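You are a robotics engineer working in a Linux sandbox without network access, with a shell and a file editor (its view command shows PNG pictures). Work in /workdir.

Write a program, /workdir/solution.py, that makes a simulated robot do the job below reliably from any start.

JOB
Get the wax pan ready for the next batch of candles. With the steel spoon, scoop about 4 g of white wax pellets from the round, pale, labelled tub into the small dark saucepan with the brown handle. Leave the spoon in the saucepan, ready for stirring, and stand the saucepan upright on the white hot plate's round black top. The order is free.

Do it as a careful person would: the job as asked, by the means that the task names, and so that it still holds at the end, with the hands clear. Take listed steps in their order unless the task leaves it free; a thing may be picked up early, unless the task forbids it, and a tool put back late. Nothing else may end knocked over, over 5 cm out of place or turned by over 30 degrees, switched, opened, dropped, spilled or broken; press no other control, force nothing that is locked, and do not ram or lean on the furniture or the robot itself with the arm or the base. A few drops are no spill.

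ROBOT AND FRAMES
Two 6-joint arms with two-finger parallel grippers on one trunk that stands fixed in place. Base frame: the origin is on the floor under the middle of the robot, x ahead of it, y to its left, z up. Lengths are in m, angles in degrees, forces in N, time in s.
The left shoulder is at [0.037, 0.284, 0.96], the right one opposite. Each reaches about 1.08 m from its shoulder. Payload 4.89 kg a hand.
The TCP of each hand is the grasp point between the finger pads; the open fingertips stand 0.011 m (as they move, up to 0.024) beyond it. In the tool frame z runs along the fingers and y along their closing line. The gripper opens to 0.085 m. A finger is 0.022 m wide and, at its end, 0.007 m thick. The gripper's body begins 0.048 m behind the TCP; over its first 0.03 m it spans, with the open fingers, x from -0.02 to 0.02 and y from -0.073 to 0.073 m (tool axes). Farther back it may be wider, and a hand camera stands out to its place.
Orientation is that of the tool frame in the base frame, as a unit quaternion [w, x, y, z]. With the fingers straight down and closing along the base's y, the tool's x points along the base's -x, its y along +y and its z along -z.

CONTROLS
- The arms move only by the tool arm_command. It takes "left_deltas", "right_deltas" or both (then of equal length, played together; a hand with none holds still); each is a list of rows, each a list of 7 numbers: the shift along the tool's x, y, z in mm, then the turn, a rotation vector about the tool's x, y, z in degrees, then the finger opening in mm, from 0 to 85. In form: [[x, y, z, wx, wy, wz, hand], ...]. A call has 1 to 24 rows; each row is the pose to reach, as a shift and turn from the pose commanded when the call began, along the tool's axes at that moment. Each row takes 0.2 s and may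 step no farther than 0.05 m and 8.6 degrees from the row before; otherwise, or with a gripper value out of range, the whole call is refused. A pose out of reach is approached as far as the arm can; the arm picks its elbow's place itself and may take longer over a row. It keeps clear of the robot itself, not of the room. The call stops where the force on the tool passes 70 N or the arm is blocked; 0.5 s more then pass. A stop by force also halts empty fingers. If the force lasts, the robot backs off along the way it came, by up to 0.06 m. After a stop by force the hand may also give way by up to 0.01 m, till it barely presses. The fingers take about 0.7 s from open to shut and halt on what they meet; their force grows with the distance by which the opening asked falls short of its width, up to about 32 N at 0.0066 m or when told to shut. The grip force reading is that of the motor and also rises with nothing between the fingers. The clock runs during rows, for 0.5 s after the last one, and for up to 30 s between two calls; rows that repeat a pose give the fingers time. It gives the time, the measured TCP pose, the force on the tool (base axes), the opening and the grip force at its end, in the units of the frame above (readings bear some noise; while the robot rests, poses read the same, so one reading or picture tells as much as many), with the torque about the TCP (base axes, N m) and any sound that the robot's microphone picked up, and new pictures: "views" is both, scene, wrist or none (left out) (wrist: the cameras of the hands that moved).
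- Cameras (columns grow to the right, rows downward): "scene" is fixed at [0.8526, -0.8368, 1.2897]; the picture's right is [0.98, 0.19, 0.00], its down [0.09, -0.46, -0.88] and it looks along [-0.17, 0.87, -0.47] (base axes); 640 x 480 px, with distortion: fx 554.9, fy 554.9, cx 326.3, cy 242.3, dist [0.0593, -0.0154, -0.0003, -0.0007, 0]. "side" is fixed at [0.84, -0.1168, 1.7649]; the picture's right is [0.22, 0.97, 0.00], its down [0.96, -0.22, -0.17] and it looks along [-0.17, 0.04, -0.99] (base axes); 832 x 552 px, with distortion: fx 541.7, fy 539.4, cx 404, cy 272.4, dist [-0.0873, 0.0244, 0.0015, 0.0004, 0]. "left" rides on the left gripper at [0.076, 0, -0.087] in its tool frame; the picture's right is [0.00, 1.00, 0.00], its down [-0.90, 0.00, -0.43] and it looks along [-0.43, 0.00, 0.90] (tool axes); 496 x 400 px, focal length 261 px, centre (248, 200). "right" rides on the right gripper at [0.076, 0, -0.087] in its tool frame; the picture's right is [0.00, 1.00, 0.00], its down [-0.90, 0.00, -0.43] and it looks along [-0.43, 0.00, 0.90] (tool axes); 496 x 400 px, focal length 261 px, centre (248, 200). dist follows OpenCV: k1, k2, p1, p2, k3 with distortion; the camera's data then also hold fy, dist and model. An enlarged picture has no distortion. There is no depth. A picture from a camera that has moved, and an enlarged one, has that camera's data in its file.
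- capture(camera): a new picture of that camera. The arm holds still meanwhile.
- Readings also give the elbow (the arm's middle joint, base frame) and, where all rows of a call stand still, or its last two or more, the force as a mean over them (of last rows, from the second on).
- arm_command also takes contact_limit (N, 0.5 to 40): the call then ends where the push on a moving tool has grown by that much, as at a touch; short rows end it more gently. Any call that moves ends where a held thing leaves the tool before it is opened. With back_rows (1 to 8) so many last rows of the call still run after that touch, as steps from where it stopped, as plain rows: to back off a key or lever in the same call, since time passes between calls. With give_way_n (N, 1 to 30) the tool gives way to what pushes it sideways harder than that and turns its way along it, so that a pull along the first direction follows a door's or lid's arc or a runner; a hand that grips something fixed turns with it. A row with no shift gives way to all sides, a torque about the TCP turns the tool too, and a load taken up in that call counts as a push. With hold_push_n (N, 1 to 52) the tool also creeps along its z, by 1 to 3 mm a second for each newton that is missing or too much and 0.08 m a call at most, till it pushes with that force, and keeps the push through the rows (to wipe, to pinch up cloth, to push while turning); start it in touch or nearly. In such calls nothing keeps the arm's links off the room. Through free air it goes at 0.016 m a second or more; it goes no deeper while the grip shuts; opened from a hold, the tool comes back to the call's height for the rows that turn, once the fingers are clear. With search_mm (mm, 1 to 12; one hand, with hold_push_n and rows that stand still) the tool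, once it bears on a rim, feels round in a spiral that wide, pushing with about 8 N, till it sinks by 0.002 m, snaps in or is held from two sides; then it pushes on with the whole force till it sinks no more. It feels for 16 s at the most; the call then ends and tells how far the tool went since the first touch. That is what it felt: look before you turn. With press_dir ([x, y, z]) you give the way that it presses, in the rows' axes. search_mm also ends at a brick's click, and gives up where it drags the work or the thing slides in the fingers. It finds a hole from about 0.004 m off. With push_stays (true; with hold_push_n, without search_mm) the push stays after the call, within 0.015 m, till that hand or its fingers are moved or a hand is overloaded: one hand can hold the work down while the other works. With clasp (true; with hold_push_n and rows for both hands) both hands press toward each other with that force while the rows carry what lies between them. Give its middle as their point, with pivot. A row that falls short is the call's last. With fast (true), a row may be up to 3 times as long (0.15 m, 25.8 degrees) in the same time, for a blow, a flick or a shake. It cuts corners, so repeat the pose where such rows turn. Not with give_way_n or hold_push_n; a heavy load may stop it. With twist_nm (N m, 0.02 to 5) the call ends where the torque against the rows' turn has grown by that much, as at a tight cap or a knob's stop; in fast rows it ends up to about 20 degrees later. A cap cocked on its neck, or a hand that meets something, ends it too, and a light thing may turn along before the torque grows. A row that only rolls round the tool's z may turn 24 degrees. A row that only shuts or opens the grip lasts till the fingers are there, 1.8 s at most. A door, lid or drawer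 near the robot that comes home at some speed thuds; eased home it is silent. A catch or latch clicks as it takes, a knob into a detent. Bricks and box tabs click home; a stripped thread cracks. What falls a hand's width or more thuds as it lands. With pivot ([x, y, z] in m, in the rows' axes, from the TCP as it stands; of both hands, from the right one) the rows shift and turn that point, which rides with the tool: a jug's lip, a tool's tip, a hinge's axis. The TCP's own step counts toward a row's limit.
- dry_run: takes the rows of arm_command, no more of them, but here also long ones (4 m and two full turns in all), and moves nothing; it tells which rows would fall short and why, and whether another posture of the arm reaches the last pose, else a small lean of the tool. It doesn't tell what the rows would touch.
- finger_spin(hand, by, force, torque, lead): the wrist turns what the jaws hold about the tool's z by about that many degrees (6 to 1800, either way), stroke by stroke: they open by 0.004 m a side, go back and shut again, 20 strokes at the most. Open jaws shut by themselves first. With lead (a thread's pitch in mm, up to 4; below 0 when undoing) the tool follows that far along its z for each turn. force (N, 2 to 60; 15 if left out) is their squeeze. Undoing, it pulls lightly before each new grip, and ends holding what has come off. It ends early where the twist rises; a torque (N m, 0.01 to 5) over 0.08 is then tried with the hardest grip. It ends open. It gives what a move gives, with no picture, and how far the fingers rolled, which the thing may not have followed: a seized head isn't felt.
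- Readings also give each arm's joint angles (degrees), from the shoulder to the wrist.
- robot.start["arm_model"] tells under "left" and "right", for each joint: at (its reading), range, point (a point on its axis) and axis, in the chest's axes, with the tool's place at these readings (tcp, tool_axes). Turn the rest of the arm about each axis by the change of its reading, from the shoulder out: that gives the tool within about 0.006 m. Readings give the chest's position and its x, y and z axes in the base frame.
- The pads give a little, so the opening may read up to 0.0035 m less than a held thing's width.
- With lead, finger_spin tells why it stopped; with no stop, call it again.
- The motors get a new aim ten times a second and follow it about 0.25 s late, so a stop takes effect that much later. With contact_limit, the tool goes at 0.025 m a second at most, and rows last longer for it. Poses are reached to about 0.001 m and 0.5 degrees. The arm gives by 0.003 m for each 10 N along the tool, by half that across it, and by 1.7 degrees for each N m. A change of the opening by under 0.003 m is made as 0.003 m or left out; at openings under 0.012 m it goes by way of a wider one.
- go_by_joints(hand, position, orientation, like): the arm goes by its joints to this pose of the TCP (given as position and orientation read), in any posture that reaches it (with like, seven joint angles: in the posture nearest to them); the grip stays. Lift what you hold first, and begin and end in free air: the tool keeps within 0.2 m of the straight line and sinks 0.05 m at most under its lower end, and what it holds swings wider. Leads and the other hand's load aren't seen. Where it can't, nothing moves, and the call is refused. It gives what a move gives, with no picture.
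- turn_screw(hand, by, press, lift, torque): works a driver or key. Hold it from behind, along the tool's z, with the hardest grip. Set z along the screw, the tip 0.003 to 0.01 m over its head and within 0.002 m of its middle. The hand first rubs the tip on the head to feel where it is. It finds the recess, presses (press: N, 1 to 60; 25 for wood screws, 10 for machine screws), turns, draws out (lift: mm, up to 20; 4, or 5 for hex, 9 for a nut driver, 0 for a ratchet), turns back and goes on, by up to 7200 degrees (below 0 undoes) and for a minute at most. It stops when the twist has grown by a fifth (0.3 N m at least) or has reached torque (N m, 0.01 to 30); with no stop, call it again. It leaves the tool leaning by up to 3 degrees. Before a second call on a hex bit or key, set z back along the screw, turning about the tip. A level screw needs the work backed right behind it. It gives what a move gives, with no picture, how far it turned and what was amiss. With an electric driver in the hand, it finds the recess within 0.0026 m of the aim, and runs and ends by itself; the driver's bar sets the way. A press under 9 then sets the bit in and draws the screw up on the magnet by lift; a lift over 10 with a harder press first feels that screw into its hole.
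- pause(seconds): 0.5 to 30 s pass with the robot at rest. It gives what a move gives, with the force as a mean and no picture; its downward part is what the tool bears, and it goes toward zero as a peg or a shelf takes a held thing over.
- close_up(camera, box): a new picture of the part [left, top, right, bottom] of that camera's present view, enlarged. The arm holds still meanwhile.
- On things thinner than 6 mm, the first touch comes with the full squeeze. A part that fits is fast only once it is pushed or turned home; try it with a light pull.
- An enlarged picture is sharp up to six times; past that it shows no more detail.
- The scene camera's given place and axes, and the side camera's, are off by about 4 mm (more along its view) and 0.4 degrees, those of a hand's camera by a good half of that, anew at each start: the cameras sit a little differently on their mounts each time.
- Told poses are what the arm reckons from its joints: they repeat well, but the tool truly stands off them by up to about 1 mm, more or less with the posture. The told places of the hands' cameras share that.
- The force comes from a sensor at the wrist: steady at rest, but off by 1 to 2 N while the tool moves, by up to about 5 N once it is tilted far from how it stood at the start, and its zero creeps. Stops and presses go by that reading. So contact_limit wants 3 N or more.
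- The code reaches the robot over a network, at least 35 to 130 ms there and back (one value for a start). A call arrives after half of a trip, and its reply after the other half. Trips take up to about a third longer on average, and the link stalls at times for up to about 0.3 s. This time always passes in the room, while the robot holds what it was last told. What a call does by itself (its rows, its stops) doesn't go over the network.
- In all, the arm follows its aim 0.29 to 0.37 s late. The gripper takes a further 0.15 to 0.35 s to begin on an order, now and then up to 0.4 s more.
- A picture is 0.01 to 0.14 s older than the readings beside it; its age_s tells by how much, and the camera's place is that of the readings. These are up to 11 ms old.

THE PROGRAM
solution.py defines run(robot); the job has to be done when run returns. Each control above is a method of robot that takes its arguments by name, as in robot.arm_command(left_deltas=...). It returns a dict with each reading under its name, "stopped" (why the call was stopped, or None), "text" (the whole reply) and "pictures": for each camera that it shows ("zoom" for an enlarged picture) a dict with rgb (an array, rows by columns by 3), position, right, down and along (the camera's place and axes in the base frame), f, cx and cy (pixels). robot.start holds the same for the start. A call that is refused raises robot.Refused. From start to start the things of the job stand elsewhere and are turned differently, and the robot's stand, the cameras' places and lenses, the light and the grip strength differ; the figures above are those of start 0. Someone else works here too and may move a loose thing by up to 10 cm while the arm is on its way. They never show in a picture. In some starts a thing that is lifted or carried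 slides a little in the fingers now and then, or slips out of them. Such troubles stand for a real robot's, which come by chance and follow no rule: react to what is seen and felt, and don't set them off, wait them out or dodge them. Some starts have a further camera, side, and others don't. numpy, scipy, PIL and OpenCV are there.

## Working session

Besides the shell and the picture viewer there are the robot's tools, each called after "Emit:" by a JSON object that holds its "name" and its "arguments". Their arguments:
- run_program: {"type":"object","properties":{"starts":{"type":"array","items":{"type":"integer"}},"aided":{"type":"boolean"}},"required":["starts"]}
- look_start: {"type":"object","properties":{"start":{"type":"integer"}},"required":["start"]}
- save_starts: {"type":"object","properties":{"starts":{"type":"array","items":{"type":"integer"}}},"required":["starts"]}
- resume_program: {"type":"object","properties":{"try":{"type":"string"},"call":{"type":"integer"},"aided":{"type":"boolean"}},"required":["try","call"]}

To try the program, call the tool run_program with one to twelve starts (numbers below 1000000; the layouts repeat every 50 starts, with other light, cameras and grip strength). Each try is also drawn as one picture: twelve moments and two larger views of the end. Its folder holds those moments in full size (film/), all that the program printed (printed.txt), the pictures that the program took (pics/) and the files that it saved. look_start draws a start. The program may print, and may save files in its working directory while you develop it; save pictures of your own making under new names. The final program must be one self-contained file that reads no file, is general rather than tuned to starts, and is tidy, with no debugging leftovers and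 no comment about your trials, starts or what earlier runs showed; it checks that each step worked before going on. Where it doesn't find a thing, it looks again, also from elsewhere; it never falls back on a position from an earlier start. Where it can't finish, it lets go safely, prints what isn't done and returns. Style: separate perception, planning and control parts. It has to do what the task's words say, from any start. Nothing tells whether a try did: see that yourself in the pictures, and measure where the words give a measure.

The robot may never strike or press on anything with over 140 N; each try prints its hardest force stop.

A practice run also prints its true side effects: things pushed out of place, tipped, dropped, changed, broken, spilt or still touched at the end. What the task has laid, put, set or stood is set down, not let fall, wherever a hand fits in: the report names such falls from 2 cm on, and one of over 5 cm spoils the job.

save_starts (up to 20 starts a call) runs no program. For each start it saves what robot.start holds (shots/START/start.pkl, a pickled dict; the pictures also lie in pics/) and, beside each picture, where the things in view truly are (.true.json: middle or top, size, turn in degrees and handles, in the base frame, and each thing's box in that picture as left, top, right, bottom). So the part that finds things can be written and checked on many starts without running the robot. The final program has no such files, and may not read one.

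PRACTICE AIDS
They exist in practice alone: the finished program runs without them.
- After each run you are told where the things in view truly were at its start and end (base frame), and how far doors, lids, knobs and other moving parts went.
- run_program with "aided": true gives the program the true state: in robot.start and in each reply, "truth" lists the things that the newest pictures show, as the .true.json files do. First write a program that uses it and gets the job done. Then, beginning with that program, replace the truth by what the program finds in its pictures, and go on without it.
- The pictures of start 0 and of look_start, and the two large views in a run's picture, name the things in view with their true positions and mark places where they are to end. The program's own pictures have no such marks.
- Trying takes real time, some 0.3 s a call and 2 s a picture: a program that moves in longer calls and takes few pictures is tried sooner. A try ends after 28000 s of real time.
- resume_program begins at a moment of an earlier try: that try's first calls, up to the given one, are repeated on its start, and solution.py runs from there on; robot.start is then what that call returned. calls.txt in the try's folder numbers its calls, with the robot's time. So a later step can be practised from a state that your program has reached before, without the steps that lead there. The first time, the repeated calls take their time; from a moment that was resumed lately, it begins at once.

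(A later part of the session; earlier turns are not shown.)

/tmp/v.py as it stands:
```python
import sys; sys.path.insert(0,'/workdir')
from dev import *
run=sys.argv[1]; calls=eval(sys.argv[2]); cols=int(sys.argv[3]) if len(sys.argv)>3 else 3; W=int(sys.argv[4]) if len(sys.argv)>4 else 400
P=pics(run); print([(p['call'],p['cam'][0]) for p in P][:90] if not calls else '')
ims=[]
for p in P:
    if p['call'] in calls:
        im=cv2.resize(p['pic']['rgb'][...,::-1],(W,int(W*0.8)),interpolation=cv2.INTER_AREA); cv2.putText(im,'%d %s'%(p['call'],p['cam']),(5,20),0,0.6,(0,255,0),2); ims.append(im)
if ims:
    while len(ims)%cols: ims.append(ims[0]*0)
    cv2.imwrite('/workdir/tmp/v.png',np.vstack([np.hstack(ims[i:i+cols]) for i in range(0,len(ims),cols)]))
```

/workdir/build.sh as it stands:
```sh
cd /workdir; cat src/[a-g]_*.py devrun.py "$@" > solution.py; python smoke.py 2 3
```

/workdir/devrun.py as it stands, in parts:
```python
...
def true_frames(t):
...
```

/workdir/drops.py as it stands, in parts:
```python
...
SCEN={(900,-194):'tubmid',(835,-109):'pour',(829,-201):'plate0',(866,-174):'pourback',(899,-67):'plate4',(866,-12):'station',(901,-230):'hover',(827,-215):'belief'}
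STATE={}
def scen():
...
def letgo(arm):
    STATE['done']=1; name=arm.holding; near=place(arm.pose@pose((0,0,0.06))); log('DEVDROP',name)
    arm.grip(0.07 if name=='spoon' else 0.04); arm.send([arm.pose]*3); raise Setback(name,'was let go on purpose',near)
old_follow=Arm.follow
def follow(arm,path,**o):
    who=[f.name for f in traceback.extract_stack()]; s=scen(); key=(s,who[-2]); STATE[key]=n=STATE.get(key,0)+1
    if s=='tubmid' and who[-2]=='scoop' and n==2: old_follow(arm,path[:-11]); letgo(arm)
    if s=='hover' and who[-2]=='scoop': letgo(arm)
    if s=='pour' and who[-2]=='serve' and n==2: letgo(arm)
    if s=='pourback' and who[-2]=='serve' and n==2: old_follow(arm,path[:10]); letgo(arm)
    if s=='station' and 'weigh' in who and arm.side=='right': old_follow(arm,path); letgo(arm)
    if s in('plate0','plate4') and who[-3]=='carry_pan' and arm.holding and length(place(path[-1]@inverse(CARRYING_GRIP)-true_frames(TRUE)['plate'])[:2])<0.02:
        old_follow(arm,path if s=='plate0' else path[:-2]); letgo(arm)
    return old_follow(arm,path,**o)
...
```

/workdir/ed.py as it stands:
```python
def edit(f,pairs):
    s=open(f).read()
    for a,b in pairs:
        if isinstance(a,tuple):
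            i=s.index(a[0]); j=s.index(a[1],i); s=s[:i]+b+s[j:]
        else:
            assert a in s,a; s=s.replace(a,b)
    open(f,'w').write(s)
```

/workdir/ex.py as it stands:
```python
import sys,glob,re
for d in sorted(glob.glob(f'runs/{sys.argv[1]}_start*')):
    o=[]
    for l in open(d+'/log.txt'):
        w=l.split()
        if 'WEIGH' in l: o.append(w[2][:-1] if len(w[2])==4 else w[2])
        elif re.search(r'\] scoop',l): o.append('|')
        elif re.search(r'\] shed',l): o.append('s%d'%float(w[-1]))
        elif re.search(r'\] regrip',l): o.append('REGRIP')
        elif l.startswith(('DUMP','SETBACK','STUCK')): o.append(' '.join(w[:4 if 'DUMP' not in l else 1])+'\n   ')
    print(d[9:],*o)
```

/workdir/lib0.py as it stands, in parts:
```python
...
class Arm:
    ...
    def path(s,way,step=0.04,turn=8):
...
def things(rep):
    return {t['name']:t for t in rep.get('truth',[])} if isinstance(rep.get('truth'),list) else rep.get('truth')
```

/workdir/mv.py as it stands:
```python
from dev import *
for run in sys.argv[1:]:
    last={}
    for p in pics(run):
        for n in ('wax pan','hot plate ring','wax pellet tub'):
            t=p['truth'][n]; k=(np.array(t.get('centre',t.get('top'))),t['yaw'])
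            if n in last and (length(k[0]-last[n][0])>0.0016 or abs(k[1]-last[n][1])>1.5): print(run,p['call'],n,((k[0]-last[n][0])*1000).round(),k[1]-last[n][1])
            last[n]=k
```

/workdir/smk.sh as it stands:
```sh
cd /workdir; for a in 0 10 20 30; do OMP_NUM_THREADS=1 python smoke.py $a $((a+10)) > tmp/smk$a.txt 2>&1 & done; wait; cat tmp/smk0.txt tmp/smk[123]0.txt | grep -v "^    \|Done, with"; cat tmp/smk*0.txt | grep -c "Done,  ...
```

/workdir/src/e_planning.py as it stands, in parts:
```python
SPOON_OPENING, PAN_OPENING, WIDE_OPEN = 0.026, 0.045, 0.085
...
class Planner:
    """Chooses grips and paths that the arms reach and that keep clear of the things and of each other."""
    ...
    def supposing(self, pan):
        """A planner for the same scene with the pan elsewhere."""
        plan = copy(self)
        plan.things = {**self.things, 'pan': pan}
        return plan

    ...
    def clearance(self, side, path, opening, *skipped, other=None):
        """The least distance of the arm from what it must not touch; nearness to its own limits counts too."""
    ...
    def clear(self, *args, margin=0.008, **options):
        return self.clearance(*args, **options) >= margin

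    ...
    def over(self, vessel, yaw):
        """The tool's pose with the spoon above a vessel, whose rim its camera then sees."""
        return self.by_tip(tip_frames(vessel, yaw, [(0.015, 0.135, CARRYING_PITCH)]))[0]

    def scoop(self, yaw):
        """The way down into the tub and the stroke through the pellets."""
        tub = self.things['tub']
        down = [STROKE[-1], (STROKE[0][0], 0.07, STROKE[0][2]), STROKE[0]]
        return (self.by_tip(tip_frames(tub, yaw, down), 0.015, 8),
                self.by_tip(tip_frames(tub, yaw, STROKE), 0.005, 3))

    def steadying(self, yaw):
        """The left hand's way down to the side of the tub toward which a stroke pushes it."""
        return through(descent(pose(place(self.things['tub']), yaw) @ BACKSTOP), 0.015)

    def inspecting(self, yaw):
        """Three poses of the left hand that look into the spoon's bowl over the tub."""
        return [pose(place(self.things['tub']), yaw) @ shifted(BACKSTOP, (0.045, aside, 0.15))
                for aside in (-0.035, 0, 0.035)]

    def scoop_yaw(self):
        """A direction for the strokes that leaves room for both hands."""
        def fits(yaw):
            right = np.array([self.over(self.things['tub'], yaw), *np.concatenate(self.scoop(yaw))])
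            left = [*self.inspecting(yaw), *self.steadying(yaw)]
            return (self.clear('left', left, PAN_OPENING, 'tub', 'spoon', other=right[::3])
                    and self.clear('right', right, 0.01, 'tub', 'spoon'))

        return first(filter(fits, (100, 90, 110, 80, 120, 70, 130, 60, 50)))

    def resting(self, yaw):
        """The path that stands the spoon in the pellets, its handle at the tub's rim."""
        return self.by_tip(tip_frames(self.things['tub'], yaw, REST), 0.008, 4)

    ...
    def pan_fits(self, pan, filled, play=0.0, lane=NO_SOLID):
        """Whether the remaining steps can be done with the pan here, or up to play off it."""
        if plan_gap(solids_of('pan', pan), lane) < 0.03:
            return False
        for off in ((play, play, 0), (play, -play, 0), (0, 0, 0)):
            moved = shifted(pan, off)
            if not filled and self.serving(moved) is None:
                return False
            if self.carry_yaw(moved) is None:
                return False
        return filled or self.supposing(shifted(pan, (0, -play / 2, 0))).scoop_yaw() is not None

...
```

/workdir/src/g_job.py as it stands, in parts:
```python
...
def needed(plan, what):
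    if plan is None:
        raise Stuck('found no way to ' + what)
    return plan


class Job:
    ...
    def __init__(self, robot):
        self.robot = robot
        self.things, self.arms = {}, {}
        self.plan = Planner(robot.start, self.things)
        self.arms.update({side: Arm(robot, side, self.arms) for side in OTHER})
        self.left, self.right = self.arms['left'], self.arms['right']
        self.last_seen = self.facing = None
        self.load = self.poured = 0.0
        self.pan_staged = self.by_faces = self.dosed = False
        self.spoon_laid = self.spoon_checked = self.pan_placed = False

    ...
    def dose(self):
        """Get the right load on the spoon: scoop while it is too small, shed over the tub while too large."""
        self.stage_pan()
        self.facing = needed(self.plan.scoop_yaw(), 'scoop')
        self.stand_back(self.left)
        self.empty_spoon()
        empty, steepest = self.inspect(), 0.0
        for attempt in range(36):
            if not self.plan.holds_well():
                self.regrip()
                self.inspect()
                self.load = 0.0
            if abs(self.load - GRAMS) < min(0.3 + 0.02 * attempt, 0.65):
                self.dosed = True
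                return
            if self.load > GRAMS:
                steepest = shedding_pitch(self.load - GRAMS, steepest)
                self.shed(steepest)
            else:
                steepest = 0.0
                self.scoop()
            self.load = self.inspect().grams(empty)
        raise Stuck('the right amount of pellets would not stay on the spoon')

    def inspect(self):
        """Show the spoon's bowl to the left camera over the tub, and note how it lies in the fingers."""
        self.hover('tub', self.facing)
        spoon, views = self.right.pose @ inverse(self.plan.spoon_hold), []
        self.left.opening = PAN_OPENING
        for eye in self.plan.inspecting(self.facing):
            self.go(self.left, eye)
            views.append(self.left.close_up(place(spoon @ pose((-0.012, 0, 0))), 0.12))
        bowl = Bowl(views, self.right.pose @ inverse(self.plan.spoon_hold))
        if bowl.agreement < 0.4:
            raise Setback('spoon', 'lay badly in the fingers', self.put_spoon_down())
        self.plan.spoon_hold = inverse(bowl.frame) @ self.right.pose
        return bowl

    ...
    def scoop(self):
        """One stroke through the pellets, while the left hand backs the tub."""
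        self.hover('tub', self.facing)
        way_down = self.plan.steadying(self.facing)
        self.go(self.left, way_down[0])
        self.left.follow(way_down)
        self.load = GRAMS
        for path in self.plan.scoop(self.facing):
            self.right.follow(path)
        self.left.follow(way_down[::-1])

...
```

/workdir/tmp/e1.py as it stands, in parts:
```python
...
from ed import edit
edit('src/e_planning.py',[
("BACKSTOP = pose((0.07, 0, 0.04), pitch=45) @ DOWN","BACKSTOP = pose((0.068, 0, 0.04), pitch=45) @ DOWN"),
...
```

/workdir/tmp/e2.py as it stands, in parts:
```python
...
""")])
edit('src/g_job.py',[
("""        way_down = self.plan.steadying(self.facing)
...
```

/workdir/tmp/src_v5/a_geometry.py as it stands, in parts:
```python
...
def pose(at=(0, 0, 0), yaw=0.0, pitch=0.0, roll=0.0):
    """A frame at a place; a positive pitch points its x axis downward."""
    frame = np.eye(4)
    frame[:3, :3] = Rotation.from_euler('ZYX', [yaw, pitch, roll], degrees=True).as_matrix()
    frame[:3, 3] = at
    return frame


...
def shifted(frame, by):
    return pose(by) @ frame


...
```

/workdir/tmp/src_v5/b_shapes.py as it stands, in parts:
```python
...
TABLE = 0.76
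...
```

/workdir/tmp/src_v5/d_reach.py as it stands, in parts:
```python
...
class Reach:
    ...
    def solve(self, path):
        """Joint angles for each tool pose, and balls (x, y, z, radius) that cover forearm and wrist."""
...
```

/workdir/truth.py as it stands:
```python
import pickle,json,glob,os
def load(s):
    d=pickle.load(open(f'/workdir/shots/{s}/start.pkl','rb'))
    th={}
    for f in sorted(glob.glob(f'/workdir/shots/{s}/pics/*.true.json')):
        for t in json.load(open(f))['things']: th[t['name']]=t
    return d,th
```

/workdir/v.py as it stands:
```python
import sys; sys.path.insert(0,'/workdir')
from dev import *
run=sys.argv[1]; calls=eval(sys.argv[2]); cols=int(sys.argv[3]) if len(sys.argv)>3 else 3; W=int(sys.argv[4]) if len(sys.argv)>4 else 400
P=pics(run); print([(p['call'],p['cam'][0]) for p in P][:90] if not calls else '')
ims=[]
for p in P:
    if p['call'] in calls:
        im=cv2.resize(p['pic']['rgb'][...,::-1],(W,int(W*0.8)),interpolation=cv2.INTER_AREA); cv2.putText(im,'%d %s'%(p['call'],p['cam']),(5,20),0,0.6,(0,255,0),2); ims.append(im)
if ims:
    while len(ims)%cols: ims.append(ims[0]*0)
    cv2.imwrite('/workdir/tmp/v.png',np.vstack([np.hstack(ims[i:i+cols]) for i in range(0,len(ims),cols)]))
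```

```bash
cd /workdir && cat > t.py <<'E'
from t_plan import *
for s,xy in ((1,(.85,-.27)),(19,(.81,-.33)),(33,(.87,-.29)),(30,(.87,-.1)),(34,(.83,-.06)),(29,(.86,0)),(0,(.84,-.37))):
    d,t=load(s); T=true_frames(t); del T['spoon'],T['pan']; T['tub']=pose((*xy,TABLE)); Q=Planner(d,T); o=[]
    for y in range(60,151,10):
        right=np.array([Q.over(T['tub'],y),*np.concatenate(Q.scoop(y))]); left=np.array([*Q.inspecting(y),*Q.steadying(y)])
        o.append('%d:%d/%d/%d'%(y,1000*Q.clearance('right',right,0.01,'tub'),1000*Q.clearance('left',left[:3],PAN_OPENING,'tub'),1000*Q.clearance('left',left[3:],PAN_OPENING,'tub')))
    print(s,*o)
    right=np.array([Q.over(T['tub'],110),*np.concatenate(Q.scoop(110))]);left=np.array([*Q.inspecting(80),*Q.steadying(80)])
    for side,p in (('right',right),('left',left)):
        a=Q.reach[side].solve(p)[0]; print('    ',a.min(0).round(),a.max(0).round())
print(Q.reach['left'].limits.T)
E
python t.py; python mv.py $(cd runs; ls -d 03[0-4]_start*) 2>&1 | cut -c1-200 | head -50
```

```text
1 60:15/-32/-32 70:15/-32/-32 80:23/-32/-32 90:35/-32/5 100:-32/34/23 110:-32/63/45 120:-32/39/40 130:-32/18/20 140:-32/-1/1 150:-32/-6/-3
     [-19.  64.   0.  16.  41. -70.] [-14.  85.  30.  68.  58. -41.]
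     [  18.   70.    0.   88.  134. -105.] [  21.   90.   19.  101.  135. -101.]
19 60:15/-32/-32 70:19/-32/-32 80:30/-32/-32 90:43/-32/5 100:5/37/36 110:-32/53/45 120:-32/30/32 130:-32/10/12 140:-32/-9/-5 150:-32/1/4
     [-24.  55.   0.  14.  45. -73.] [-18.  85.  43.  72.  60. -46.]
     [  22.   68.    0.   92.  133. -111.] [  25.   91.   24.  105.  134. -106.]
33 60:15/-32/-32 70:16/-32/-32 80:24/-32/-32 90:36/-32/-32 100:-32/-1/5 110:-32/42/32 120:-32/38/39 130:-32/17/19 140:-32/-2/0 150:-32/-5/-2
     [-20.  73.   0.  16.  42. -70.] [-15.  85.  13.  59.  58. -42.]
     [  18.   80.    0.   89.  134. -106.] [  21.   91.    0.  102.  134. -102.]
30 60:32/-32/-32 70:18/-32/-32 80:15/-32/-18 90:19/35/-18 100:6/72/-17 110:-32/82/-4 120:-32/63/8 130:-32/39/24 140:-32/17/19 150:-32/-3/0
     [ -9.  70.   0.  23.  32. -61.] [ -2.  86.  20.  72.  54. -28.]
     [  7.  58.   0.  76. 135. -90.] [ 10.  79.  41. 105. 135. -86.]
34 60:36/-32/-32 70:21/-32/-18 80:15/30/-18 90:17/70/-18 100:27/73/-5 110:-32/80/4 120:-32/68/19 130:-32/43/37 140:-32/20/22 150:-32/-1/2
     [ -7.  59.   0.  25.  30. -59.] [  0.  84.  40.  83.  53. -25.]
     [  4.  49.  31.  89. 135. -87.] [  8.  64.  57. 113. 135. -82.]
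29 60:37/-32/-32 70:27/-32/-18 80:16/4/-18 90:15/59/-16 100:22/71/-12 110:-32/77/-2 120:-32/80/14 130:-32/53/34 140:-32/30/31 150:-32/8/11
     [ -3.  72.   0.  30.  27. -54.] [  4.  86.  18.  76.  52. -20.]
     [  0.  52.  18.  78. 134. -81.] [  3.  69.  51. 106. 135. -76.]
0 60:15/-32/-32 70:21/-32/-32 80:32/-32/-32 90:31/-32/-32 100:-32/-32/-32 110:-32/21/-3 120:-32/29/17 130:-32/8/11 140:-32/-10/-7 150:-32/2/5
     [-25.  66.   0.  14.  47. -73.] [-20.  85.  25.  62.  61. -48.]
     [  23.   81.    0.   94.  133. -112.] [  26.   91.    0.  107.  134. -108.]
[[-170.  -95.    2.  -66.   10. -175.]
 [ 170.  112.  164.  273.  170.  175.]]
030_start12 29 wax pan [38. 96.  0.] 254.0
030_start12 74 wax pellet tub [-3. 10.  0.] -1.0
030_start12 99 wax pan [ 0. -1.  9.] 0.0
030_start12 101 wax pan [ 2.  0. 80.] 0.0
030_start12 103 wax pan [ 120. -154.   -6.] 0.0
030_start12 106 wax pan [  85. -110.    1.] 0.0
030_start12 111 wax pan [  2.  -5. -19.] 0.0
030_start13 62 wax pellet tub [-3. 12.  0.] 0.0
030_start13 87 wax pan [ 0. -1.  6.] 0.0
030_start13 89 wax pan [ 0.  1. 83.] 0.0
030_start13 91 wax pan [ 110. -105.    0.] 14.0
030_start13 94 wax pan [ 91. -90.  -1.] 11.0
030_start13 99 wax pan [  0.  -2. -24.] -1.0
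030_start14 78 wax pellet tub [-4. 14.  0.] 0.0
030_start14 93 wax pellet tub [19.  0.  0.] 0.0
030_start14 118 wax pan [ 1. -1.  7.] 1.0
030_start14 120 wax pan [-1.  0. 82.] -1.0
030_start14 122 wax pan [ 122. -153.    0.] 16.0
030_start14 125 wax pan [  84. -108.   -1.] 10.0
030_start14 130 wax pan [  0.   0. -22.] 0.0
030_start15 28 hot plate ring [-2.  6.  0.] -5.0
030_start15 62 wax pellet tub [-4. 14.  0.] -1.0
030_start15 77 wax pellet tub [15. -4.  0.] 1.0
030_start15 163 wax pellet tub [-3. -1.  0.] 0.0
030_start16 29 wax pan [-16.  87.   0.] 147.0
030_start16 101 wax pan [0. 0. 8.] 0.0
030_start16 103 wax pan [ 0.  0. 82.] 0.0
030_start16 105 wax pan [153. -65.   0.] 0.0
030_start16 108 wax pan [126. -55.   0.] 0.0
030_start16 113 wax pan [  0.  -2. -25.] 0.0
030_start2 29 wax pan [20. 83.  0.] 250.0
030_start2 75 wax pellet tub [-2. 10.  0.] 0.0
030_start2 100 wax pan [0. 1. 8.] 0.0
030_start2 102 wax pan [ 1. -1. 83.] 0.0
030_start2 104 wax pan [103. -28.  -1.] 0.0
030_start2 107 wax pan [131. -31.  -1.] 0.0
030_start2 112 wax pan [  2.  -3. -24.] 0.0
030_start53 64 wax pellet tub [-4. 11.  0.] 0.0
030_start53 89 wax pan [-1. -2.  9.] 0.0
030_start53 91 wax pan [ 0.  1. 77.] 0.0
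030_start53 93 wax pan [131. -60.   3.] 13.0
030_start53 96 wax pan [114. -55.  -1.] 11.0
030_start53 101 wax pan [  0.  -3. -23.] 0.0
030_start54 62 wax pellet tub [-4. 14.  0.] -1.0
030_start54 87 wax pan [0. 0. 6.] 0.0
030_start54 92 wax pan [17.  6. -6.] -8.0
030_start54 109 wax pan [-2.  0.  8.] 0.0
030_start54 111 wax pan [ 1. -1. 80.] 0.0
030_start57 75 wax pellet tub [-4. 15.  0.] 0.0
030_start57 112 wax pan [-1. -2.  6.] 0.0
```

```bash
cd /workdir && python - <<'E'
from ed import edit
edit('src/e_planning.py',[(("    def scoop_yaw(self):","    def resting"),'''    def scoop_yaws(self, most_skew=30):
        """The direction of the strokes and the side from which the tub is backed, with room for both hands."""
        for skew, yaw in product(range(0, most_skew + 1, 15), (100, 90, 110, 80, 120, 70, 130, 60)):
            right = np.array([self.over(self.things['tub'], yaw), *np.concatenate(self.scoop(yaw))])
            left = [*self.inspecting(yaw + skew), *self.steadying(yaw + skew)]
            if (self.clear('left', left, PAN_OPENING, 'tub', 'spoon', other=right[::3])
                    and self.clear('right', right, 0.01, 'tub', 'spoon')):
                return yaw, yaw + skew
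        return None

'''),("self.supposing(shifted(pan, (0, -play / 2, 0))).scoop_yaw() is not None","bool(self.supposing(shifted(pan, (0, -play / 2, 0))).scoop_yaws(0 if play > 0.005 else 30))")])
edit('src/g_job.py',[("self.facing = needed(self.plan.scoop_yaw(), 'scoop')","self.facing, self.backing = needed(self.plan.scoop_yaws(), 'scoop')"),
("self.plan.inspecting(self.facing)","self.plan.inspecting(self.backing)"),("self.plan.steadying(self.facing)","self.plan.steadying(self.backing)"),
("self.last_seen = self.facing = None","self.last_seen = self.facing = self.backing = None")])
edit('t2.py',[("scoop_yaw()","scoop_yaws()")])
E
(OMP_NUM_THREADS=1 timeout 550 python t2.py 1 > tmp/a.txt &  OMP_NUM_THREADS=1 timeout 550 python t2.py 2 > tmp/b.txt; wait); cat tmp/a.txt tmp/b.txt; grep -c "no longer in its place" runs/03[0-4]*/log.txt | grep -v ":0"; cat brief.py
```

```text
0 160
33 jjjjjjjjjjjjrrrrrrr [ 0.88 -0.35] [ 0.97 -0.04] [0.7  0.06] None 1 110
1 160
runs/030_start15/log.txt:5
runs/031_start13/log.txt:1
runs/032_start13/log.txt:3
import sys,glob,re
for d in sorted(glob.glob(f'/workdir/runs/{sys.argv[1]}_start*'),key=lambda s:int(s.split('start')[1])):
    if len(sys.argv)>2 and d.split('start')[1] not in sys.argv[2:]: continue
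    o=[];n=0
    for l in open(d+'/log.txt'):
        w=l.split()
        if not w: continue
        if l.startswith('['):
            if w[3] not in('recover','survey','leave','near_spoon','pinch_neck','pinch_edges','take_handle','check_plate','check_result','let_go'): o.append(f'{w[3][:6]}@{w[0][1:]}')
            last=w[2]
        elif 'WEIGH' in l: o.append(f'W{w[2]}({float(w[6]):.0f},{float(w[7])-885:.0f},p{float(w[9]):.0f},r{float(w[10]):.0f})')
        elif 'stopped in' in l: o.append(f'<{w[0][1:]} {w[1][:-1]} row{w[5]} {" ".join(w[8:13])}>')
        elif l.startswith('   ['): o.append(l.strip()[:120])
        elif w[0]=='gap': o.append('g%.1f'%(float(w[1])*1000))
        elif w[0] in('pitch','lift'): o.append('%.3g'%float(w[1]))
        elif w[0]=='SETBACK':
            o.append('!'+w[1]+'-'+w[-1]); n+=1
            if n>9: break
        elif w[0]=='STUCK': o.append(l.strip()[:130]); break
    print(d.split('start')[1]+':',' '.join(o),last)
```

```bash
cd /workdir && python - <<'E'
from ed import edit
edit('drops.py',[(("SCEN=","STATE={}"),"SCEN={(835,-109):'pour',(899,-67):'pourmid',(865,-242):'loaded',(920,-18):'loaded',(883,-34):'overpan'}\n"),
("    if s=='station' and 'weigh' in who and arm.side=='right': old_follow(arm,path); letgo(arm)\n",
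"""    if who[-2]=='scoop': STATE['scooped']=1
    if s=='loaded' and STATE.get('scooped') and 'inspect' in who and arm.side=='right': old_follow(arm,path); letgo(arm)
    if s=='overpan' and who[-2]=='serve': letgo(arm)
    if s=='pourmid' and who[-2]=='serve': old_follow(arm,path[:21]); letgo(arm)
""")])
E
python - <<'E'
import sys; sys.path.insert(0,'/workdir')
import os; os.chdir('/workdir')
from truth import load
for s in (1,5,9,8,34): print(s,load(s)[1]['steel spoon']['centre'])
E
cat src/[a-g]_*.py devrun.py > solution.py; JIT=0.004 SEED=3 sh smk.sh; sh build.sh drops.py; cp -r src tmp/src_v6
```

```text
1 [0.835, -0.109, 0.769]
5 [0.899, -0.067, 0.769]
9 [0.865, -0.242, 0.769]
8 [0.92, -0.018, 0.769]
34 [0.883, -0.034, 0.769]
40
2 Done, with about 4.0 g of pellets.
     161 80 sc se
```

Emit:
{"name": "run_program", "arguments": {"starts": [1,5,9,8,34,13,6,54,59], "aided": true}}

```text
start 1: the program ran to its end; ended at 305 s after 179 calls; force stops 0; side effects: none; picture: runs/035_start1/film.png
truly, at the start (base frame, m): steel spoon middle [0.835, -0.109, 0.769], turned -89.0 degrees; wax pellet tub middle [0.767, -0.27, 0.798], turned -172.0 degrees; wax pan middle [0.635, 0.223, 0.793], turned 3.0 degrees; hot plate ring top [0.905, 0.047, 0.826], turned -90.0 degrees
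truly, at the end (base frame, m): steel spoon middle [0.934, 0.032, 0.876], turned -7.0 degrees; wax pellet tub middle [0.766, -0.271, 0.798], turned -172.0 degrees; wax pan middle [0.885, 0.091, 0.858], turned 110.0 degrees; hot plate ring top [0.905, 0.046, 0.826], turned -90.0 degrees; hot plate middle [0.9, 0.048, 0.793], turned -87.0 degrees; hot plate knob middle [0.818, 0.017, 0.792], turned to 0.0 degrees (shut 0.0, open 240.0); square felt mat middle [0.909, 0.05, 0.761], its own corners [[0.815, 0.143, 0.761], [0.818, -0.044, 0.761], [1.0, -0.042, 0.761], [0.997, 0.145, 0.761]], 100% lying open; lilac paint jar lid middle [1.071, 0.269, 0.817], turned -76.0 degrees; hot plate cord middle [0.979, 0.331, 0.797]; orange pen middle [1.141, 0.139, 0.835], turned -160.0 degrees; yellow pen middle [1.143, 0.153, 0.834], turned -80.0 degrees; pink marker middle [1.148, 0.135, 0.837], turned 65.0 degrees; pencil middle [1.144, 0.162, 0.838], turned -132.0 degrees; lilac paint jar middle [1.071, 0.269, 0.79], turned -76.0 degrees; stencil brush middle [1.152, 0.158, 0.863], turned 160.0 degrees; foil mould middle [0.971, -0.089, 0.767], turned 145.0 degrees
truly, parts that move: hot plate knob turns from 0 (shut) to 240 (open) degrees: 0 at the start, 0 to 0 on the way, 0 at the end
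The spoon was let go on purpose; looking again.
Done, with about 4.4 g of pellets.

start 5: the program ran to its end; ended at 283 s after 149 calls; force stops 0; side effects: none; picture: runs/035_start5/film.png
truly, at the start (base frame, m): steel spoon middle [0.899, -0.067, 0.769], turned -84.0 degrees; wax pellet tub middle [0.682, -0.035, 0.798], turned 173.0 degrees; wax pan middle [0.743, 0.155, 0.793], turned -177.0 degrees; hot plate ring top [0.955, 0.095, 0.826], turned -85.0 degrees; hot plate knob middle [0.87, 0.059, 0.792], turned to 0.0 degrees (shut 0.0, open 240.0); phone charger middle [0.832, 0.553, 0.771], turned -87.0 degrees; hot plate cord middle [1.004, 0.385, 0.798]
truly, at the end (base frame, m): steel spoon middle [0.962, 0.055, 0.87], turned -76.0 degrees; wax pellet tub middle [0.681, -0.036, 0.798], turned 172.0 degrees; wax pan middle [0.936, 0.142, 0.858], turned 110.0 degrees; hot plate ring top [0.955, 0.095, 0.827], turned -85.0 degrees; hot plate knob middle [0.87, 0.059, 0.792], turned to 0.0 degrees (shut 0.0, open 240.0); hot plate middle [0.949, 0.097, 0.794], turned -82.0 degrees; square felt mat middle [0.958, 0.098, 0.761], its own corners [[0.857, 0.183, 0.761], [0.876, -0.003, 0.761], [1.057, 0.015, 0.761], [1.039, 0.201, 0.761]], 100% lying open; wax-filled foil mould middle [0.986, -0.104, 0.767], turned 98.0 degrees; foil mould middle [1.022, -0.082, 0.767], turned 134.0 degrees; foil mould middle [1.032, -0.035, 0.767], turned 150.0 degrees; lilac paint jar lid middle [1.101, 0.331, 0.817], turned -71.0 degrees; hot plate cord middle [1.004, 0.385, 0.797]; foil mould middle [1.067, -0.058, 0.767], turned -130.0 degrees; orange pen middle [1.182, 0.208, 0.835], turned -155.0 degrees; foil mould middle [1.048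, -0.126, 0.767], turned -64.0 degrees; yellow pen middle [1.182, 0.221, 0.834], turned -75.0 degrees
truly, parts that move: hot plate knob turns from 0 (shut) to 240 (open) degrees: 0 at the start, 0 to 0 on the way, 0 at the end; blue socket switch turns from -13 (shut) to 13 (open) degrees: 13 at the start, 13 to 13 on the way, 13 at the end
The spoon was let go on purpose; looking again.
Done, with about 4.1 g of pellets.

start 9: the program ran to its end; ended at 317 s after 201 calls; force stops 0; side effects: none; picture: runs/035_start9/film.png
truly, at the start (base frame, m): steel spoon middle [0.865, -0.242, 0.769], turned -94.0 degrees; wax pellet tub middle [0.617, -0.095, 0.798], turned -101.0 degrees; wax pan middle [0.69, 0.15, 0.793], turned 88.0 degrees; hot plate ring top [0.947, -0.092, 0.826], turned -95.0 degrees; hot plate knob middle [0.858, -0.113, 0.792], turned to 0.0 degrees (shut 0.0, open 240.0); wax-filled foil mould middle [0.945, -0.293, 0.767], turned 88.0 degrees; hot plate middle [0.943, -0.089, 0.794], turned -92.0 degrees
truly, at the end (base frame, m): steel spoon middle [0.914, -0.115, 0.871], turned -150.0 degrees; wax pellet tub middle [0.616, -0.095, 0.798], turned -101.0 degrees; wax pan middle [0.945, -0.039, 0.858], turned 91.0 degrees; hot plate ring top [0.947, -0.092, 0.826], turned -95.0 degrees; hot plate middle [0.942, -0.089, 0.794], turned -92.0 degrees; hot plate knob middle [0.858, -0.114, 0.792], turned to 0.0 degrees (shut 0.0, open 240.0); square felt mat middle [0.951, -0.089, 0.761], its own corners [[0.866, 0.011, 0.761], [0.853, -0.175, 0.761], [1.035, -0.188, 0.761], [1.048, -0.002, 0.761]], 100% lying open; wax-filled foil mould middle [0.945, -0.293, 0.767], turned 88.0 degrees; foil mould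 middle [0.984, -0.278, 0.767], turned 124.0 degrees; foil mould middle [1.002, -0.233, 0.767], turned 140.0 degrees; lilac paint jar lid middle [1.131, 0.116, 0.817], turned -80.0 degrees; hot plate cord middle [1.045, 0.186, 0.797]; orange pen middle [1.191, -0.019, 0.835], turned -165.0 degrees; yellow pen middle [1.193, -0.006, 0.834], turned -84.0 degrees; pencil middle [1.195, 0.004, 0.838], turned -136.0 degrees; pink marker middle [1.197, -0.024, 0.837], turned 61.0 degrees
truly, parts that move: hot plate knob turns from 0 (shut) to 240 (open) degrees: 0 at the start, 0 to 0 on the way, 0 at the end
The spoon was let go on purpose; looking again.
Done, with about 3.8 g of pellets.

start 8: the program ran to its end; ended at 450 s after 282 calls; force stops 0; side effects: none; picture: runs/035_start8/film.png
truly, at the start (base frame, m): steel spoon middle [0.92, -0.018, 0.769], turned -85.0 degrees; wax pellet tub middle [0.714, -0.093, 0.798], turned 94.0 degrees; wax pan middle [0.749, 0.092, 0.793], turned 94.0 degrees; hot plate ring top [0.977, 0.143, 0.826], turned -86.0 degrees
truly, at the end (base frame, m): steel spoon middle [0.947, 0.121, 0.871], turned -155.0 degrees; wax pellet tub middle [0.714, -0.092, 0.798], turned 95.0 degrees; wax pan middle [0.959, 0.191, 0.858], turned 110.0 degrees; hot plate ring top [0.978, 0.143, 0.826], turned -85.0 degrees; hot plate middle [0.973, 0.144, 0.794], turned -83.0 degrees; hot plate knob middle [0.893, 0.107, 0.792], turned to 0.0 degrees (shut 0.0, open 240.0); square felt mat middle [0.981, 0.146, 0.761], its own corners [[0.881, 0.231, 0.761], [0.898, 0.045, 0.761], [1.079, 0.061, 0.761], [1.063, 0.247, 0.761]], 100% lying open; wax-filled foil mould middle [1.007, -0.056, 0.767], turned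 97.0 degrees; foil mould middle [1.042, -0.036, 0.767], turned 133.0 degrees; foil mould middle [1.054, 0.012, 0.767], turned 149.0 degrees; lilac paint jar lid middle [1.126, 0.376, 0.817], turned -71.0 degrees; foil mould middle [1.088, -0.012, 0.767], turned -130.0 degrees; foil mould middle [1.068, -0.08, 0.767], turned -65.0 degrees; hot plate cord middle [1.03, 0.432, 0.797]; orange pen middle [1.206, 0.253, 0.835], turned -156.0 degrees; foil mould middle [1.099, -0.052, 0.767], turned -83.0 degrees
truly, parts that move: hot plate knob turns from 0 (shut) to 240 (open) degrees: 0 at the start, 0 to 0 on the way, 0 at the end; blue socket switch turns from -13 (shut) to 13 (open) degrees: 13 at the start, 13 to 13 on the way, 13 at the end
The spoon was let go on purpose; looking again.
The pan slipped out of the fingers; looking again.
Done, with about 4.3 g of pellets.

start 34: the program ran to its end; ended at 147 s after 73 calls; force stops 0; side effects: none; picture: runs/035_start34/film.png
truly, at the start (base frame, m): steel spoon middle [0.883, -0.034, 0.769], turned -85.0 degrees; wax pellet tub middle [0.768, -0.073, 0.798], turned -109.0 degrees; wax pan middle [0.704, 0.452, 0.793], turned 94.0 degrees; hot plate ring top [0.939, 0.127, 0.826], turned -85.0 degrees; hot plate knob middle [0.854, 0.091, 0.792], turned to 0.0 degrees (shut 0.0, open 240.0)
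truly, at the end (base frame, m): steel spoon middle [0.824, -0.03, 0.77], turned -78.0 degrees; wax pellet tub middle [0.768, -0.073, 0.798], turned -109.0 degrees; wax pan middle [0.704, 0.452, 0.793], turned 94.0 degrees; hot plate ring top [0.939, 0.127, 0.826], turned -85.0 degrees; hot plate knob middle [0.854, 0.091, 0.792], turned to -0.0 degrees (shut 0.0, open 240.0); hot plate middle [0.934, 0.128, 0.794], turned -83.0 degrees; square felt mat middle [0.943, 0.13, 0.761], its own corners [[0.842, 0.215, 0.761], [0.86, 0.029, 0.761], [1.041, 0.046, 0.761], [1.024, 0.232, 0.761]], 100% lying open; wax-filled foil mould middle [0.97, -0.072, 0.767], turned 98.0 degrees; foil mould middle [1.016, -0.003, 0.767], turned 150.0 degrees; foil mould middle [1.005, -0.051, 0.767], turned 133.0 degrees; foil mould middle [1.05, -0.027, 0.767], turned -130.0 degrees; foil mould middle [1.031, -0.095, 0.767], turned -64.0 degrees; foil mould middle [1.062, -0.067, 0.767], turned -82.0 degrees; foil mould middle [1.077, -0.105, 0.767], turned 60.0 degrees; foil mould middle [1.118, -0.053, 0.768], turned 15.0 degrees; wax granule bag middle [1.166, 0.105, 0.805]
truly, parts that move: hot plate knob turns from 0 (shut) to 240 (open) degrees: 0 at the start, 0 to 0 on the way, -0 at the end
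The spoon slipped out of the fingers; looking again.
The spoon was not between the fingers; looking again.
The spoon was not between the fingers; looking again.
The spoon slipped out of the fingers; looking again.
Stopping: found no way to lay the spoon within reach.
Not done: the pellets in the pan; the spoon in the pan; the pan on the hot plate.

start 13: the program ran to its end; ended at 243 s after 149 calls; force stops 0; side effects: none; picture: runs/035_start13/film.png
truly, at the start (base frame, m): steel spoon middle [0.827, -0.215, 0.769], turned -95.0 degrees; wax pellet tub middle [0.592, -0.25, 0.798], turned 9.0 degrees; wax pan middle [0.713, 0.181, 0.793], turned 60.0 degrees; hot plate ring top [0.912, -0.066, 0.826], turned -96.0 degrees; hot plate knob middle [0.822, -0.086, 0.792], turned to 0.0 degrees (shut 0.0, open 240.0); wax-filled foil mould middle [0.906, -0.267, 0.767], turned 87.0 degrees; hot plate middle [0.907, -0.064, 0.794], turned -93.0 degrees; phone charger middle [0.877, 0.407, 0.771], turned -98.0 degrees
truly, at the end (base frame, m): steel spoon middle [0.937, -0.098, 0.871], turned -57.0 degrees; wax pellet tub middle [0.592, -0.249, 0.798], turned 9.0 degrees; wax pan middle [0.915, -0.016, 0.858], turned 85.0 degrees; hot plate ring top [0.912, -0.066, 0.826], turned -96.0 degrees; hot plate middle [0.907, -0.064, 0.794], turned -93.0 degrees; hot plate knob middle [0.822, -0.086, 0.792], turned to 0.0 degrees (shut 0.0, open 240.0); square felt mat middle [0.916, -0.063, 0.761], its own corners [[0.832, 0.038, 0.761], [0.816, -0.148, 0.761], [0.998, -0.164, 0.761], [1.014, 0.023, 0.761]], 100% lying open; lilac paint jar lid middle [1.099, 0.138, 0.817], turned -81.0 degrees; hot plate cord middle [1.014, 0.21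, 0.797]; pink marker middle [1.162, -0.002, 0.837], turned 60.0 degrees; lilac paint jar middle [1.099, 0.138, 0.79], turned -81.0 degrees; screwdriver middle [1.172, 0.006, 0.839], turned 150.0 degrees; pink pen cup middle [1.169, 0.009, 0.819], turned -96.0 degrees; purple paint jar lid middle [1.16, 0.11, 0.809], turned -115.0 degrees; foil mould middle [0.964, -0.208, 0.767], turned 139.0 degrees; wax granule bag middle [1.131, -0.128, 0.805]
truly, parts that move: hot plate knob turns from 0 (shut) to 240 (open) degrees: 0 at the start, 0 to 0 on the way, 0 at the end; blue socket switch turns from -13 (shut) to 13 (open) degrees: 13 at the start, 13 to 13 on the way, 13 at the end
Done, with about 4.0 g of pellets.

start 6: the program ran to its end; ended at 270 s after 168 calls; force stops 0; side effects: none; picture: runs/035_start6/film.png
truly, at the start (base frame, m): steel spoon middle [0.866, -0.012, 0.769], turned -84.0 degrees; wax pellet tub middle [0.633, -0.177, 0.798], turned 50.0 degrees; wax pan middle [0.676, 0.21, 0.793], turned -121.0 degrees; hot plate ring top [0.919, 0.151, 0.826], turned -84.0 degrees
truly, at the end (base frame, m): steel spoon middle [0.926, 0.108, 0.87], turned -78.0 degrees; wax pellet tub middle [0.633, -0.177, 0.798], turned 51.0 degrees; wax pan middle [0.9, 0.196, 0.858], turned 110.0 degrees; hot plate ring top [0.92, 0.149, 0.826], turned -84.0 degrees; hot plate middle [0.915, 0.151, 0.794], turned -81.0 degrees; hot plate knob middle [0.836, 0.111, 0.792], turned to 0.0 degrees (shut 0.0, open 240.0); square felt mat middle [0.923, 0.153, 0.761], its own corners [[0.821, 0.236, 0.761], [0.842, 0.05, 0.761], [1.024, 0.071, 0.761], [1.002, 0.257, 0.761]], 100% lying open; lilac paint jar lid middle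 [1.063, 0.388, 0.817], turned -70.0 degrees; hot plate cord middle [0.964, 0.441, 0.798]; foil mould middle [0.999, 0.022, 0.767], turned 151.0 degrees; orange pen middle [1.146, 0.266, 0.835], turned -155.0 degrees; wax-filled foil mould middle [0.954, -0.048, 0.767], turned 99.0 degrees; yellow pen middle [1.146, 0.28, 0.834], turned -74.0 degrees; pink marker middle [1.152, 0.263, 0.837], turned 71.0 degrees; pencil middle [1.146, 0.289, 0.838], turned -126.0 degrees; foil mould middle [0.989, -0.026, 0.767], turned 134.0 degrees
truly, parts that move: hot plate knob turns from 0 (shut) to 240 (open) degrees: 0 at the start, 0 to 0 on the way, 0 at the end; blue socket switch turns from -13 (shut) to 13 (open) degrees: 13 at the start, 13 to 13 on the way, 13 at the end; second yellow socket switch turns from -13 (shut) to 13 (open) degrees: 13 at the start, 13 to 13 on the way, 13 at the end
Done, with about 3.8 g of pellets.

start 54: the program ran to its end; ended at 239 s after 136 calls; force stops 0; side effects: none; picture: runs/035_start54/film.png
truly, at the start (base frame, m): steel spoon middle [0.837, -0.093, 0.769], turned -86.0 degrees; wax pellet tub middle [0.608, -0.304, 0.798], turned -87.0 degrees; wax pan middle [0.686, 0.322, 0.793], turned 47.0 degrees; hot plate ring top [0.897, 0.067, 0.826], turned -86.0 degrees
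truly, at the end (base frame, m): steel spoon middle [0.897, 0.026, 0.87], turned -87.0 degrees; wax pellet tub middle [0.608, -0.303, 0.798], turned -87.0 degrees; wax pan middle [0.904, 0.117, 0.858], turned 80.0 degrees; hot plate ring top [0.897, 0.067, 0.826], turned -86.0 degrees; hot plate middle [0.892, 0.069, 0.794], turned -84.0 degrees; hot plate knob middle [0.811, 0.033, 0.792], turned to 0.0 degrees (shut 0.0, open 240.0); square felt mat middle [0.9, 0.071, 0.761], its own corners [[0.801, 0.158, 0.761], [0.816, -0.029, 0.761], [0.997, -0.015, 0.761], [0.983, 0.171, 0.761]], 100% lying open; wax-filled foil mould middle [0.924, -0.132, 0.767], turned 97.0 degrees; foil mould middle [0.972, -0.064, 0.767], turned 149.0 degrees; foil mould middle [0.96, -0.112, 0.767], turned 132.0 degrees; lilac paint jar lid middle [1.049, 0.299, 0.817], turned -72.0 degrees; orange pen middle [1.127, 0.174, 0.835], turned -157.0 degrees; yellow pen middle [1.127, 0.188, 0.834], turned -76.0 degrees; pink marker middle [1.134, 0.171, 0.837], turned 69.0 degrees; stencil brush middle [1.136, 0.194, 0.863], turned 164.0 degrees; pencil middle [1.128, 0.197, 0.838], turned -128.0 degrees
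truly, parts that move: hot plate knob turns from 0 (shut) to 240 (open) degrees: 0 at the start, 0 to 0 on the way, 0 at the end; second yellow socket switch turns from -13 (shut) to 13 (open) degrees: 13 at the start, 13 to 13 on the way, 13 at the end; blue socket switch turns from -13 (shut) to 13 (open) degrees: 13 at the start, 13 to 13 on the way, 13 at the end; green socket switch turns from -13 (shut) to 13 (open) degrees: 13 at the start, 13 to 13 on the way, 13 at the end
Done, with about 4.0 g of pellets.

start 59: the program ran to its end; ended at 323 s after 187 calls; force stops 0; side effects: none; picture: runs/035_start59/film.png
truly, at the start (base frame, m): steel spoon middle [0.865, -0.242, 0.769], turned -94.0 degrees; wax pellet tub middle [0.617, -0.095, 0.798], turned -101.0 degrees; wax pan middle [0.69, 0.15, 0.793], turned 88.0 degrees; hot plate ring top [0.947, -0.092, 0.826], turned -95.0 degrees; phone charger middle [0.904, 0.38, 0.771], turned -97.0 degrees; blue socket switch middle [0.954, 0.403, 0.791], turned to 13.0 degrees (shut -13.0, open 13.0); hot plate plug middle [0.986, 0.39, 0.794], turned -96.0 degrees; hot plate knob middle [0.858, -0.113, 0.792], turned to 0.0 degrees (shut 0.0, open 240.0)
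truly, at the end (base frame, m): steel spoon middle [0.97, -0.127, 0.87], turned -55.0 degrees; wax pellet tub middle [0.618, -0.096, 0.798], turned -100.0 degrees; wax pan middle [0.942, -0.043, 0.858], turned 96.0 degrees; hot plate ring top [0.947, -0.092, 0.826], turned -95.0 degrees; hot plate middle [0.943, -0.09, 0.793], turned -92.0 degrees; hot plate knob middle [0.858, -0.114, 0.792], turned to 0.0 degrees (shut 0.0, open 240.0); square felt mat middle [0.951, -0.089, 0.761], its own corners [[0.866, 0.011, 0.761], [0.853, -0.175, 0.761], [1.035, -0.188, 0.761], [1.048, -0.001, 0.761]], 100% lying open; lilac paint jar lid middle [1.131, 0.116, 0.817], turned -80.0 degrees; hot plate cord middle [1.045, 0.186, 0.797]; orange pen middle [1.191, -0.019, 0.835], turned -165.0 degrees; yellow pen middle [1.193, -0.006, 0.834], turned -84.0 degrees; pencil middle [1.195, 0.004, 0.838], turned -136.0 degrees; pink marker middle [1.197, -0.024, 0.837], turned 61.0 degrees; stencil brush middle [1.203, -0.001, 0.863], turned 156.0 degrees; lilac paint jar middle [1.131, 0.116, 0.79], turned -80.0 degrees; screwdriver middle [1.206, -0.015, 0.839], turned 151.0 degrees
truly, parts that move: blue socket switch turns from -13 (shut) to 13 (open) degrees: 13 at the start, 13 to 13 on the way, 13 at the end; hot plate knob turns from 0 (shut) to 240 (open) degrees: 0 at the start, 0 to 0 on the way, 0 at the end
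The spoon was let go on purpose; looking again.
Done, with about 4.0 g of pellets.
```

```bash
cd /workdir; cut -c1-190 runs/035_start34/log.txt; python ex.py 035; python v.py 035_start34 "[]"
```

```text
[0 t=0 r=0] survey
  find tub 767.6 -72.2 760.0 0.0 0.0 0.0 best agree 0.88 true 768.0 -73.0 760.0 0.0 0.0 0.0
  find pan 706.4 393.8 760.0 93.9 0.0 0.0 best agree 0.92 true 708.0 394.6 760.0 94.0 0.0 0.0
  find plate 938.6 127.9 760.0 -16.6 0.0 0.0 best agree 0.97 true 939.0 127.0 760.0 0.0 0.0 0.0
  find spoon 875.2 25.6 771.5 97.2 0.0 0.0 best agree 0.75 true 877.8 25.8 771.5 95.0 0.0 0.0
[10 t=15 r=101] locate_spoon
  find tub None best agree 0.00 true 768.0 -73.0 760.0 0.0 0.0 0.0
  find pan None best agree 0.37 true 708.0 394.6 760.0 94.0 0.0 0.0
  SPOON 875.8 26.7 771.4 95.4 -0.1 -14.1 agree 0.79 () ([-1.0, 1.0, -1.0], 14)
[16 t=43 r=149] park_spoon
[16 t=43 r=150] pinch_edges
  track spoon agree 0.82 [0.8, -1.0, 0.0] true [-1.2, 0.0, -0.1]
  feel True [-1.8, 1.0, 6.6]
  gap 0.0136
   [23 t=60.4] stopped in row 7 (right hand): the held thing left the tool; the commanded pose is now the measured one
SETBACK spoon slipped out of the fingers
[23 t=60 r=180] recover
[24 t=61 r=184] survey
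[24 t=61 r=184] locate_spoon
  find tub None best agree 0.00 true 768.0 -73.0 760.0 0.0 0.0 0.0
  find pan None best agree 0.00 true 708.0 394.6 760.0 94.0 0.0 0.0
  SPOON 971.6 -33.4 765.7 -0.0 12.9 160.7 agree 0.00 () ([33.0, 37.0, 14.0], 11)
  LEAN tub None 0.07
  LEAN pan None 0.00
  SPOON 881.4 -8.3 770.3 89.4 0.6 -11.3 agree 0.86 () ([0.0, 1.0, 0.0], 11)
[30 t=66 r=214] park_spoon
[30 t=66 r=214] pinch_edges
  feel True [-1.7, -1.2, 6.7]
SETBACK spoon was not between the fingers
[37 t=91 r=263] recover
[38 t=92 r=265] survey
[38 t=92 r=265] locate_spoon
  find tub 767.9 -72.3 760.0 0.0 0.0 0.0 best agree 0.93 true 768.0 -73.0 760.0 0.0 0.0 0.0
  find pan None best agree 0.34 true 708.0 394.6 760.0 94.0 0.0 0.0
  SPOON 881.9 -8.1 770.3 90.8 0.6 -11.5 agree 0.86 () ([0.0, 1.0, 0.0], 11)
[44 t=97 r=277] park_spoon
[44 t=97 r=278] pinch_edges
  feel True [-1.0, -1.9, 6.6]
SETBACK spoon was not between the fingers
[51 t=112 r=310] recover
[52 t=114 r=313] survey
[52 t=114 r=313] locate_spoon
  find tub 768.0 -72.2 760.0 0.0 0.0 0.0 best agree 0.93 true 768.0 -73.0 760.0 0.0 0.0 0.0
  find pan None best agree 0.34 true 708.0 394.6 760.0 94.0 0.0 0.0
  SPOON 886.8 -8.0 771.1 92.3 0.1 10.5 agree 0.86 () ([1.0, 1.0, 0.0], 11)
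[58 t=118 r=328] park_spoon
[58 t=118 r=329] pinch_edges
  track spoon agree 0.87 [-0.4, 0.4, 0.0] true [0.4, 1.5, -0.4]
  feel True [1.0, -3.1, 6.0]
  gap 0.0136
   [66 t=139.7] heard: thud | stopped in row 12 (right hand): the held thing left the tool; the commanded pose is now the measured one
SETBACK spoon slipped out of the fingers
[66 t=139 r=373] recover
[67 t=140 r=376] survey
[67 t=140 r=376] locate_spoon
  find tub 767.7 -72.5 760.0 0.0 0.0 0.0 best agree 0.93 true 768.0 -73.0 760.0 0.0 0.0 0.0
  find pan None best agree 0.35 true 708.0 394.6 760.0 94.0 0.0 0.0
  SPOON 872.9 -28.2 778.6 -13.1 46.0 -32.8 agree 0.15 () ([6.0, 10.0, 50.0], 175)
  LEAN tub None 0.10
  LEAN pan None 0.00
  SPOON 811.1 28.8 764.4 102.1 0.8 -179.9 agree 0.66 () ([-0.0, 0.0, -2.0], 175)
[73 t=147 r=407] park_spoon
STUCK found no way to lay the spoon within reach [('work', 1323), ('take_spoon', 1460), ('park_spoon', 1484), ('needed', 1297)]
[73 t=147 r=408] let_go
start1 | 6.1 s45 5.3 s49 4.7 s51 4.6 s54 4.3 SETBACK spoon was let
   
start13 | 5.5 s44 5.2 s47 5.1 s50 4.0
start34 SETBACK spoon slipped out
    SETBACK spoon was not
    SETBACK spoon was not
    SETBACK spoon slipped out
    STUCK found no way
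   
start5 | 5.4 s44 4.1 SETBACK spoon was let
   
start54 | 5.9 s45 4.7 s47 4.0
[(0, 's'), (0, 'r'), (0, 'l'), (0, 's'), (3, 'l'), (5, 'l'), (8, 'r'), (10, 'r'), (12, 'r'), (14, 'r'), (16, 'r'), (18, 'r'), (26, 'r'), (28, 'r'), (30, 'r'), (40, 'r'), (42, 'r'), (44, 'r'), (54, 'r'), (56, 'r'), (58, 'r'), (61, 'r'), (69, 'r'), (71, 'r'), (73, 'r')]Traceback (most recent call last):
  File "/workdir/ex.py", line 8, in <module>
    elif re.search(r'\] shed',l): o.append('s%d'%float(w[-1]))
                                                 ~~~~~^^^^^^^
ValueError: could not convert string to float: 'shed'
```

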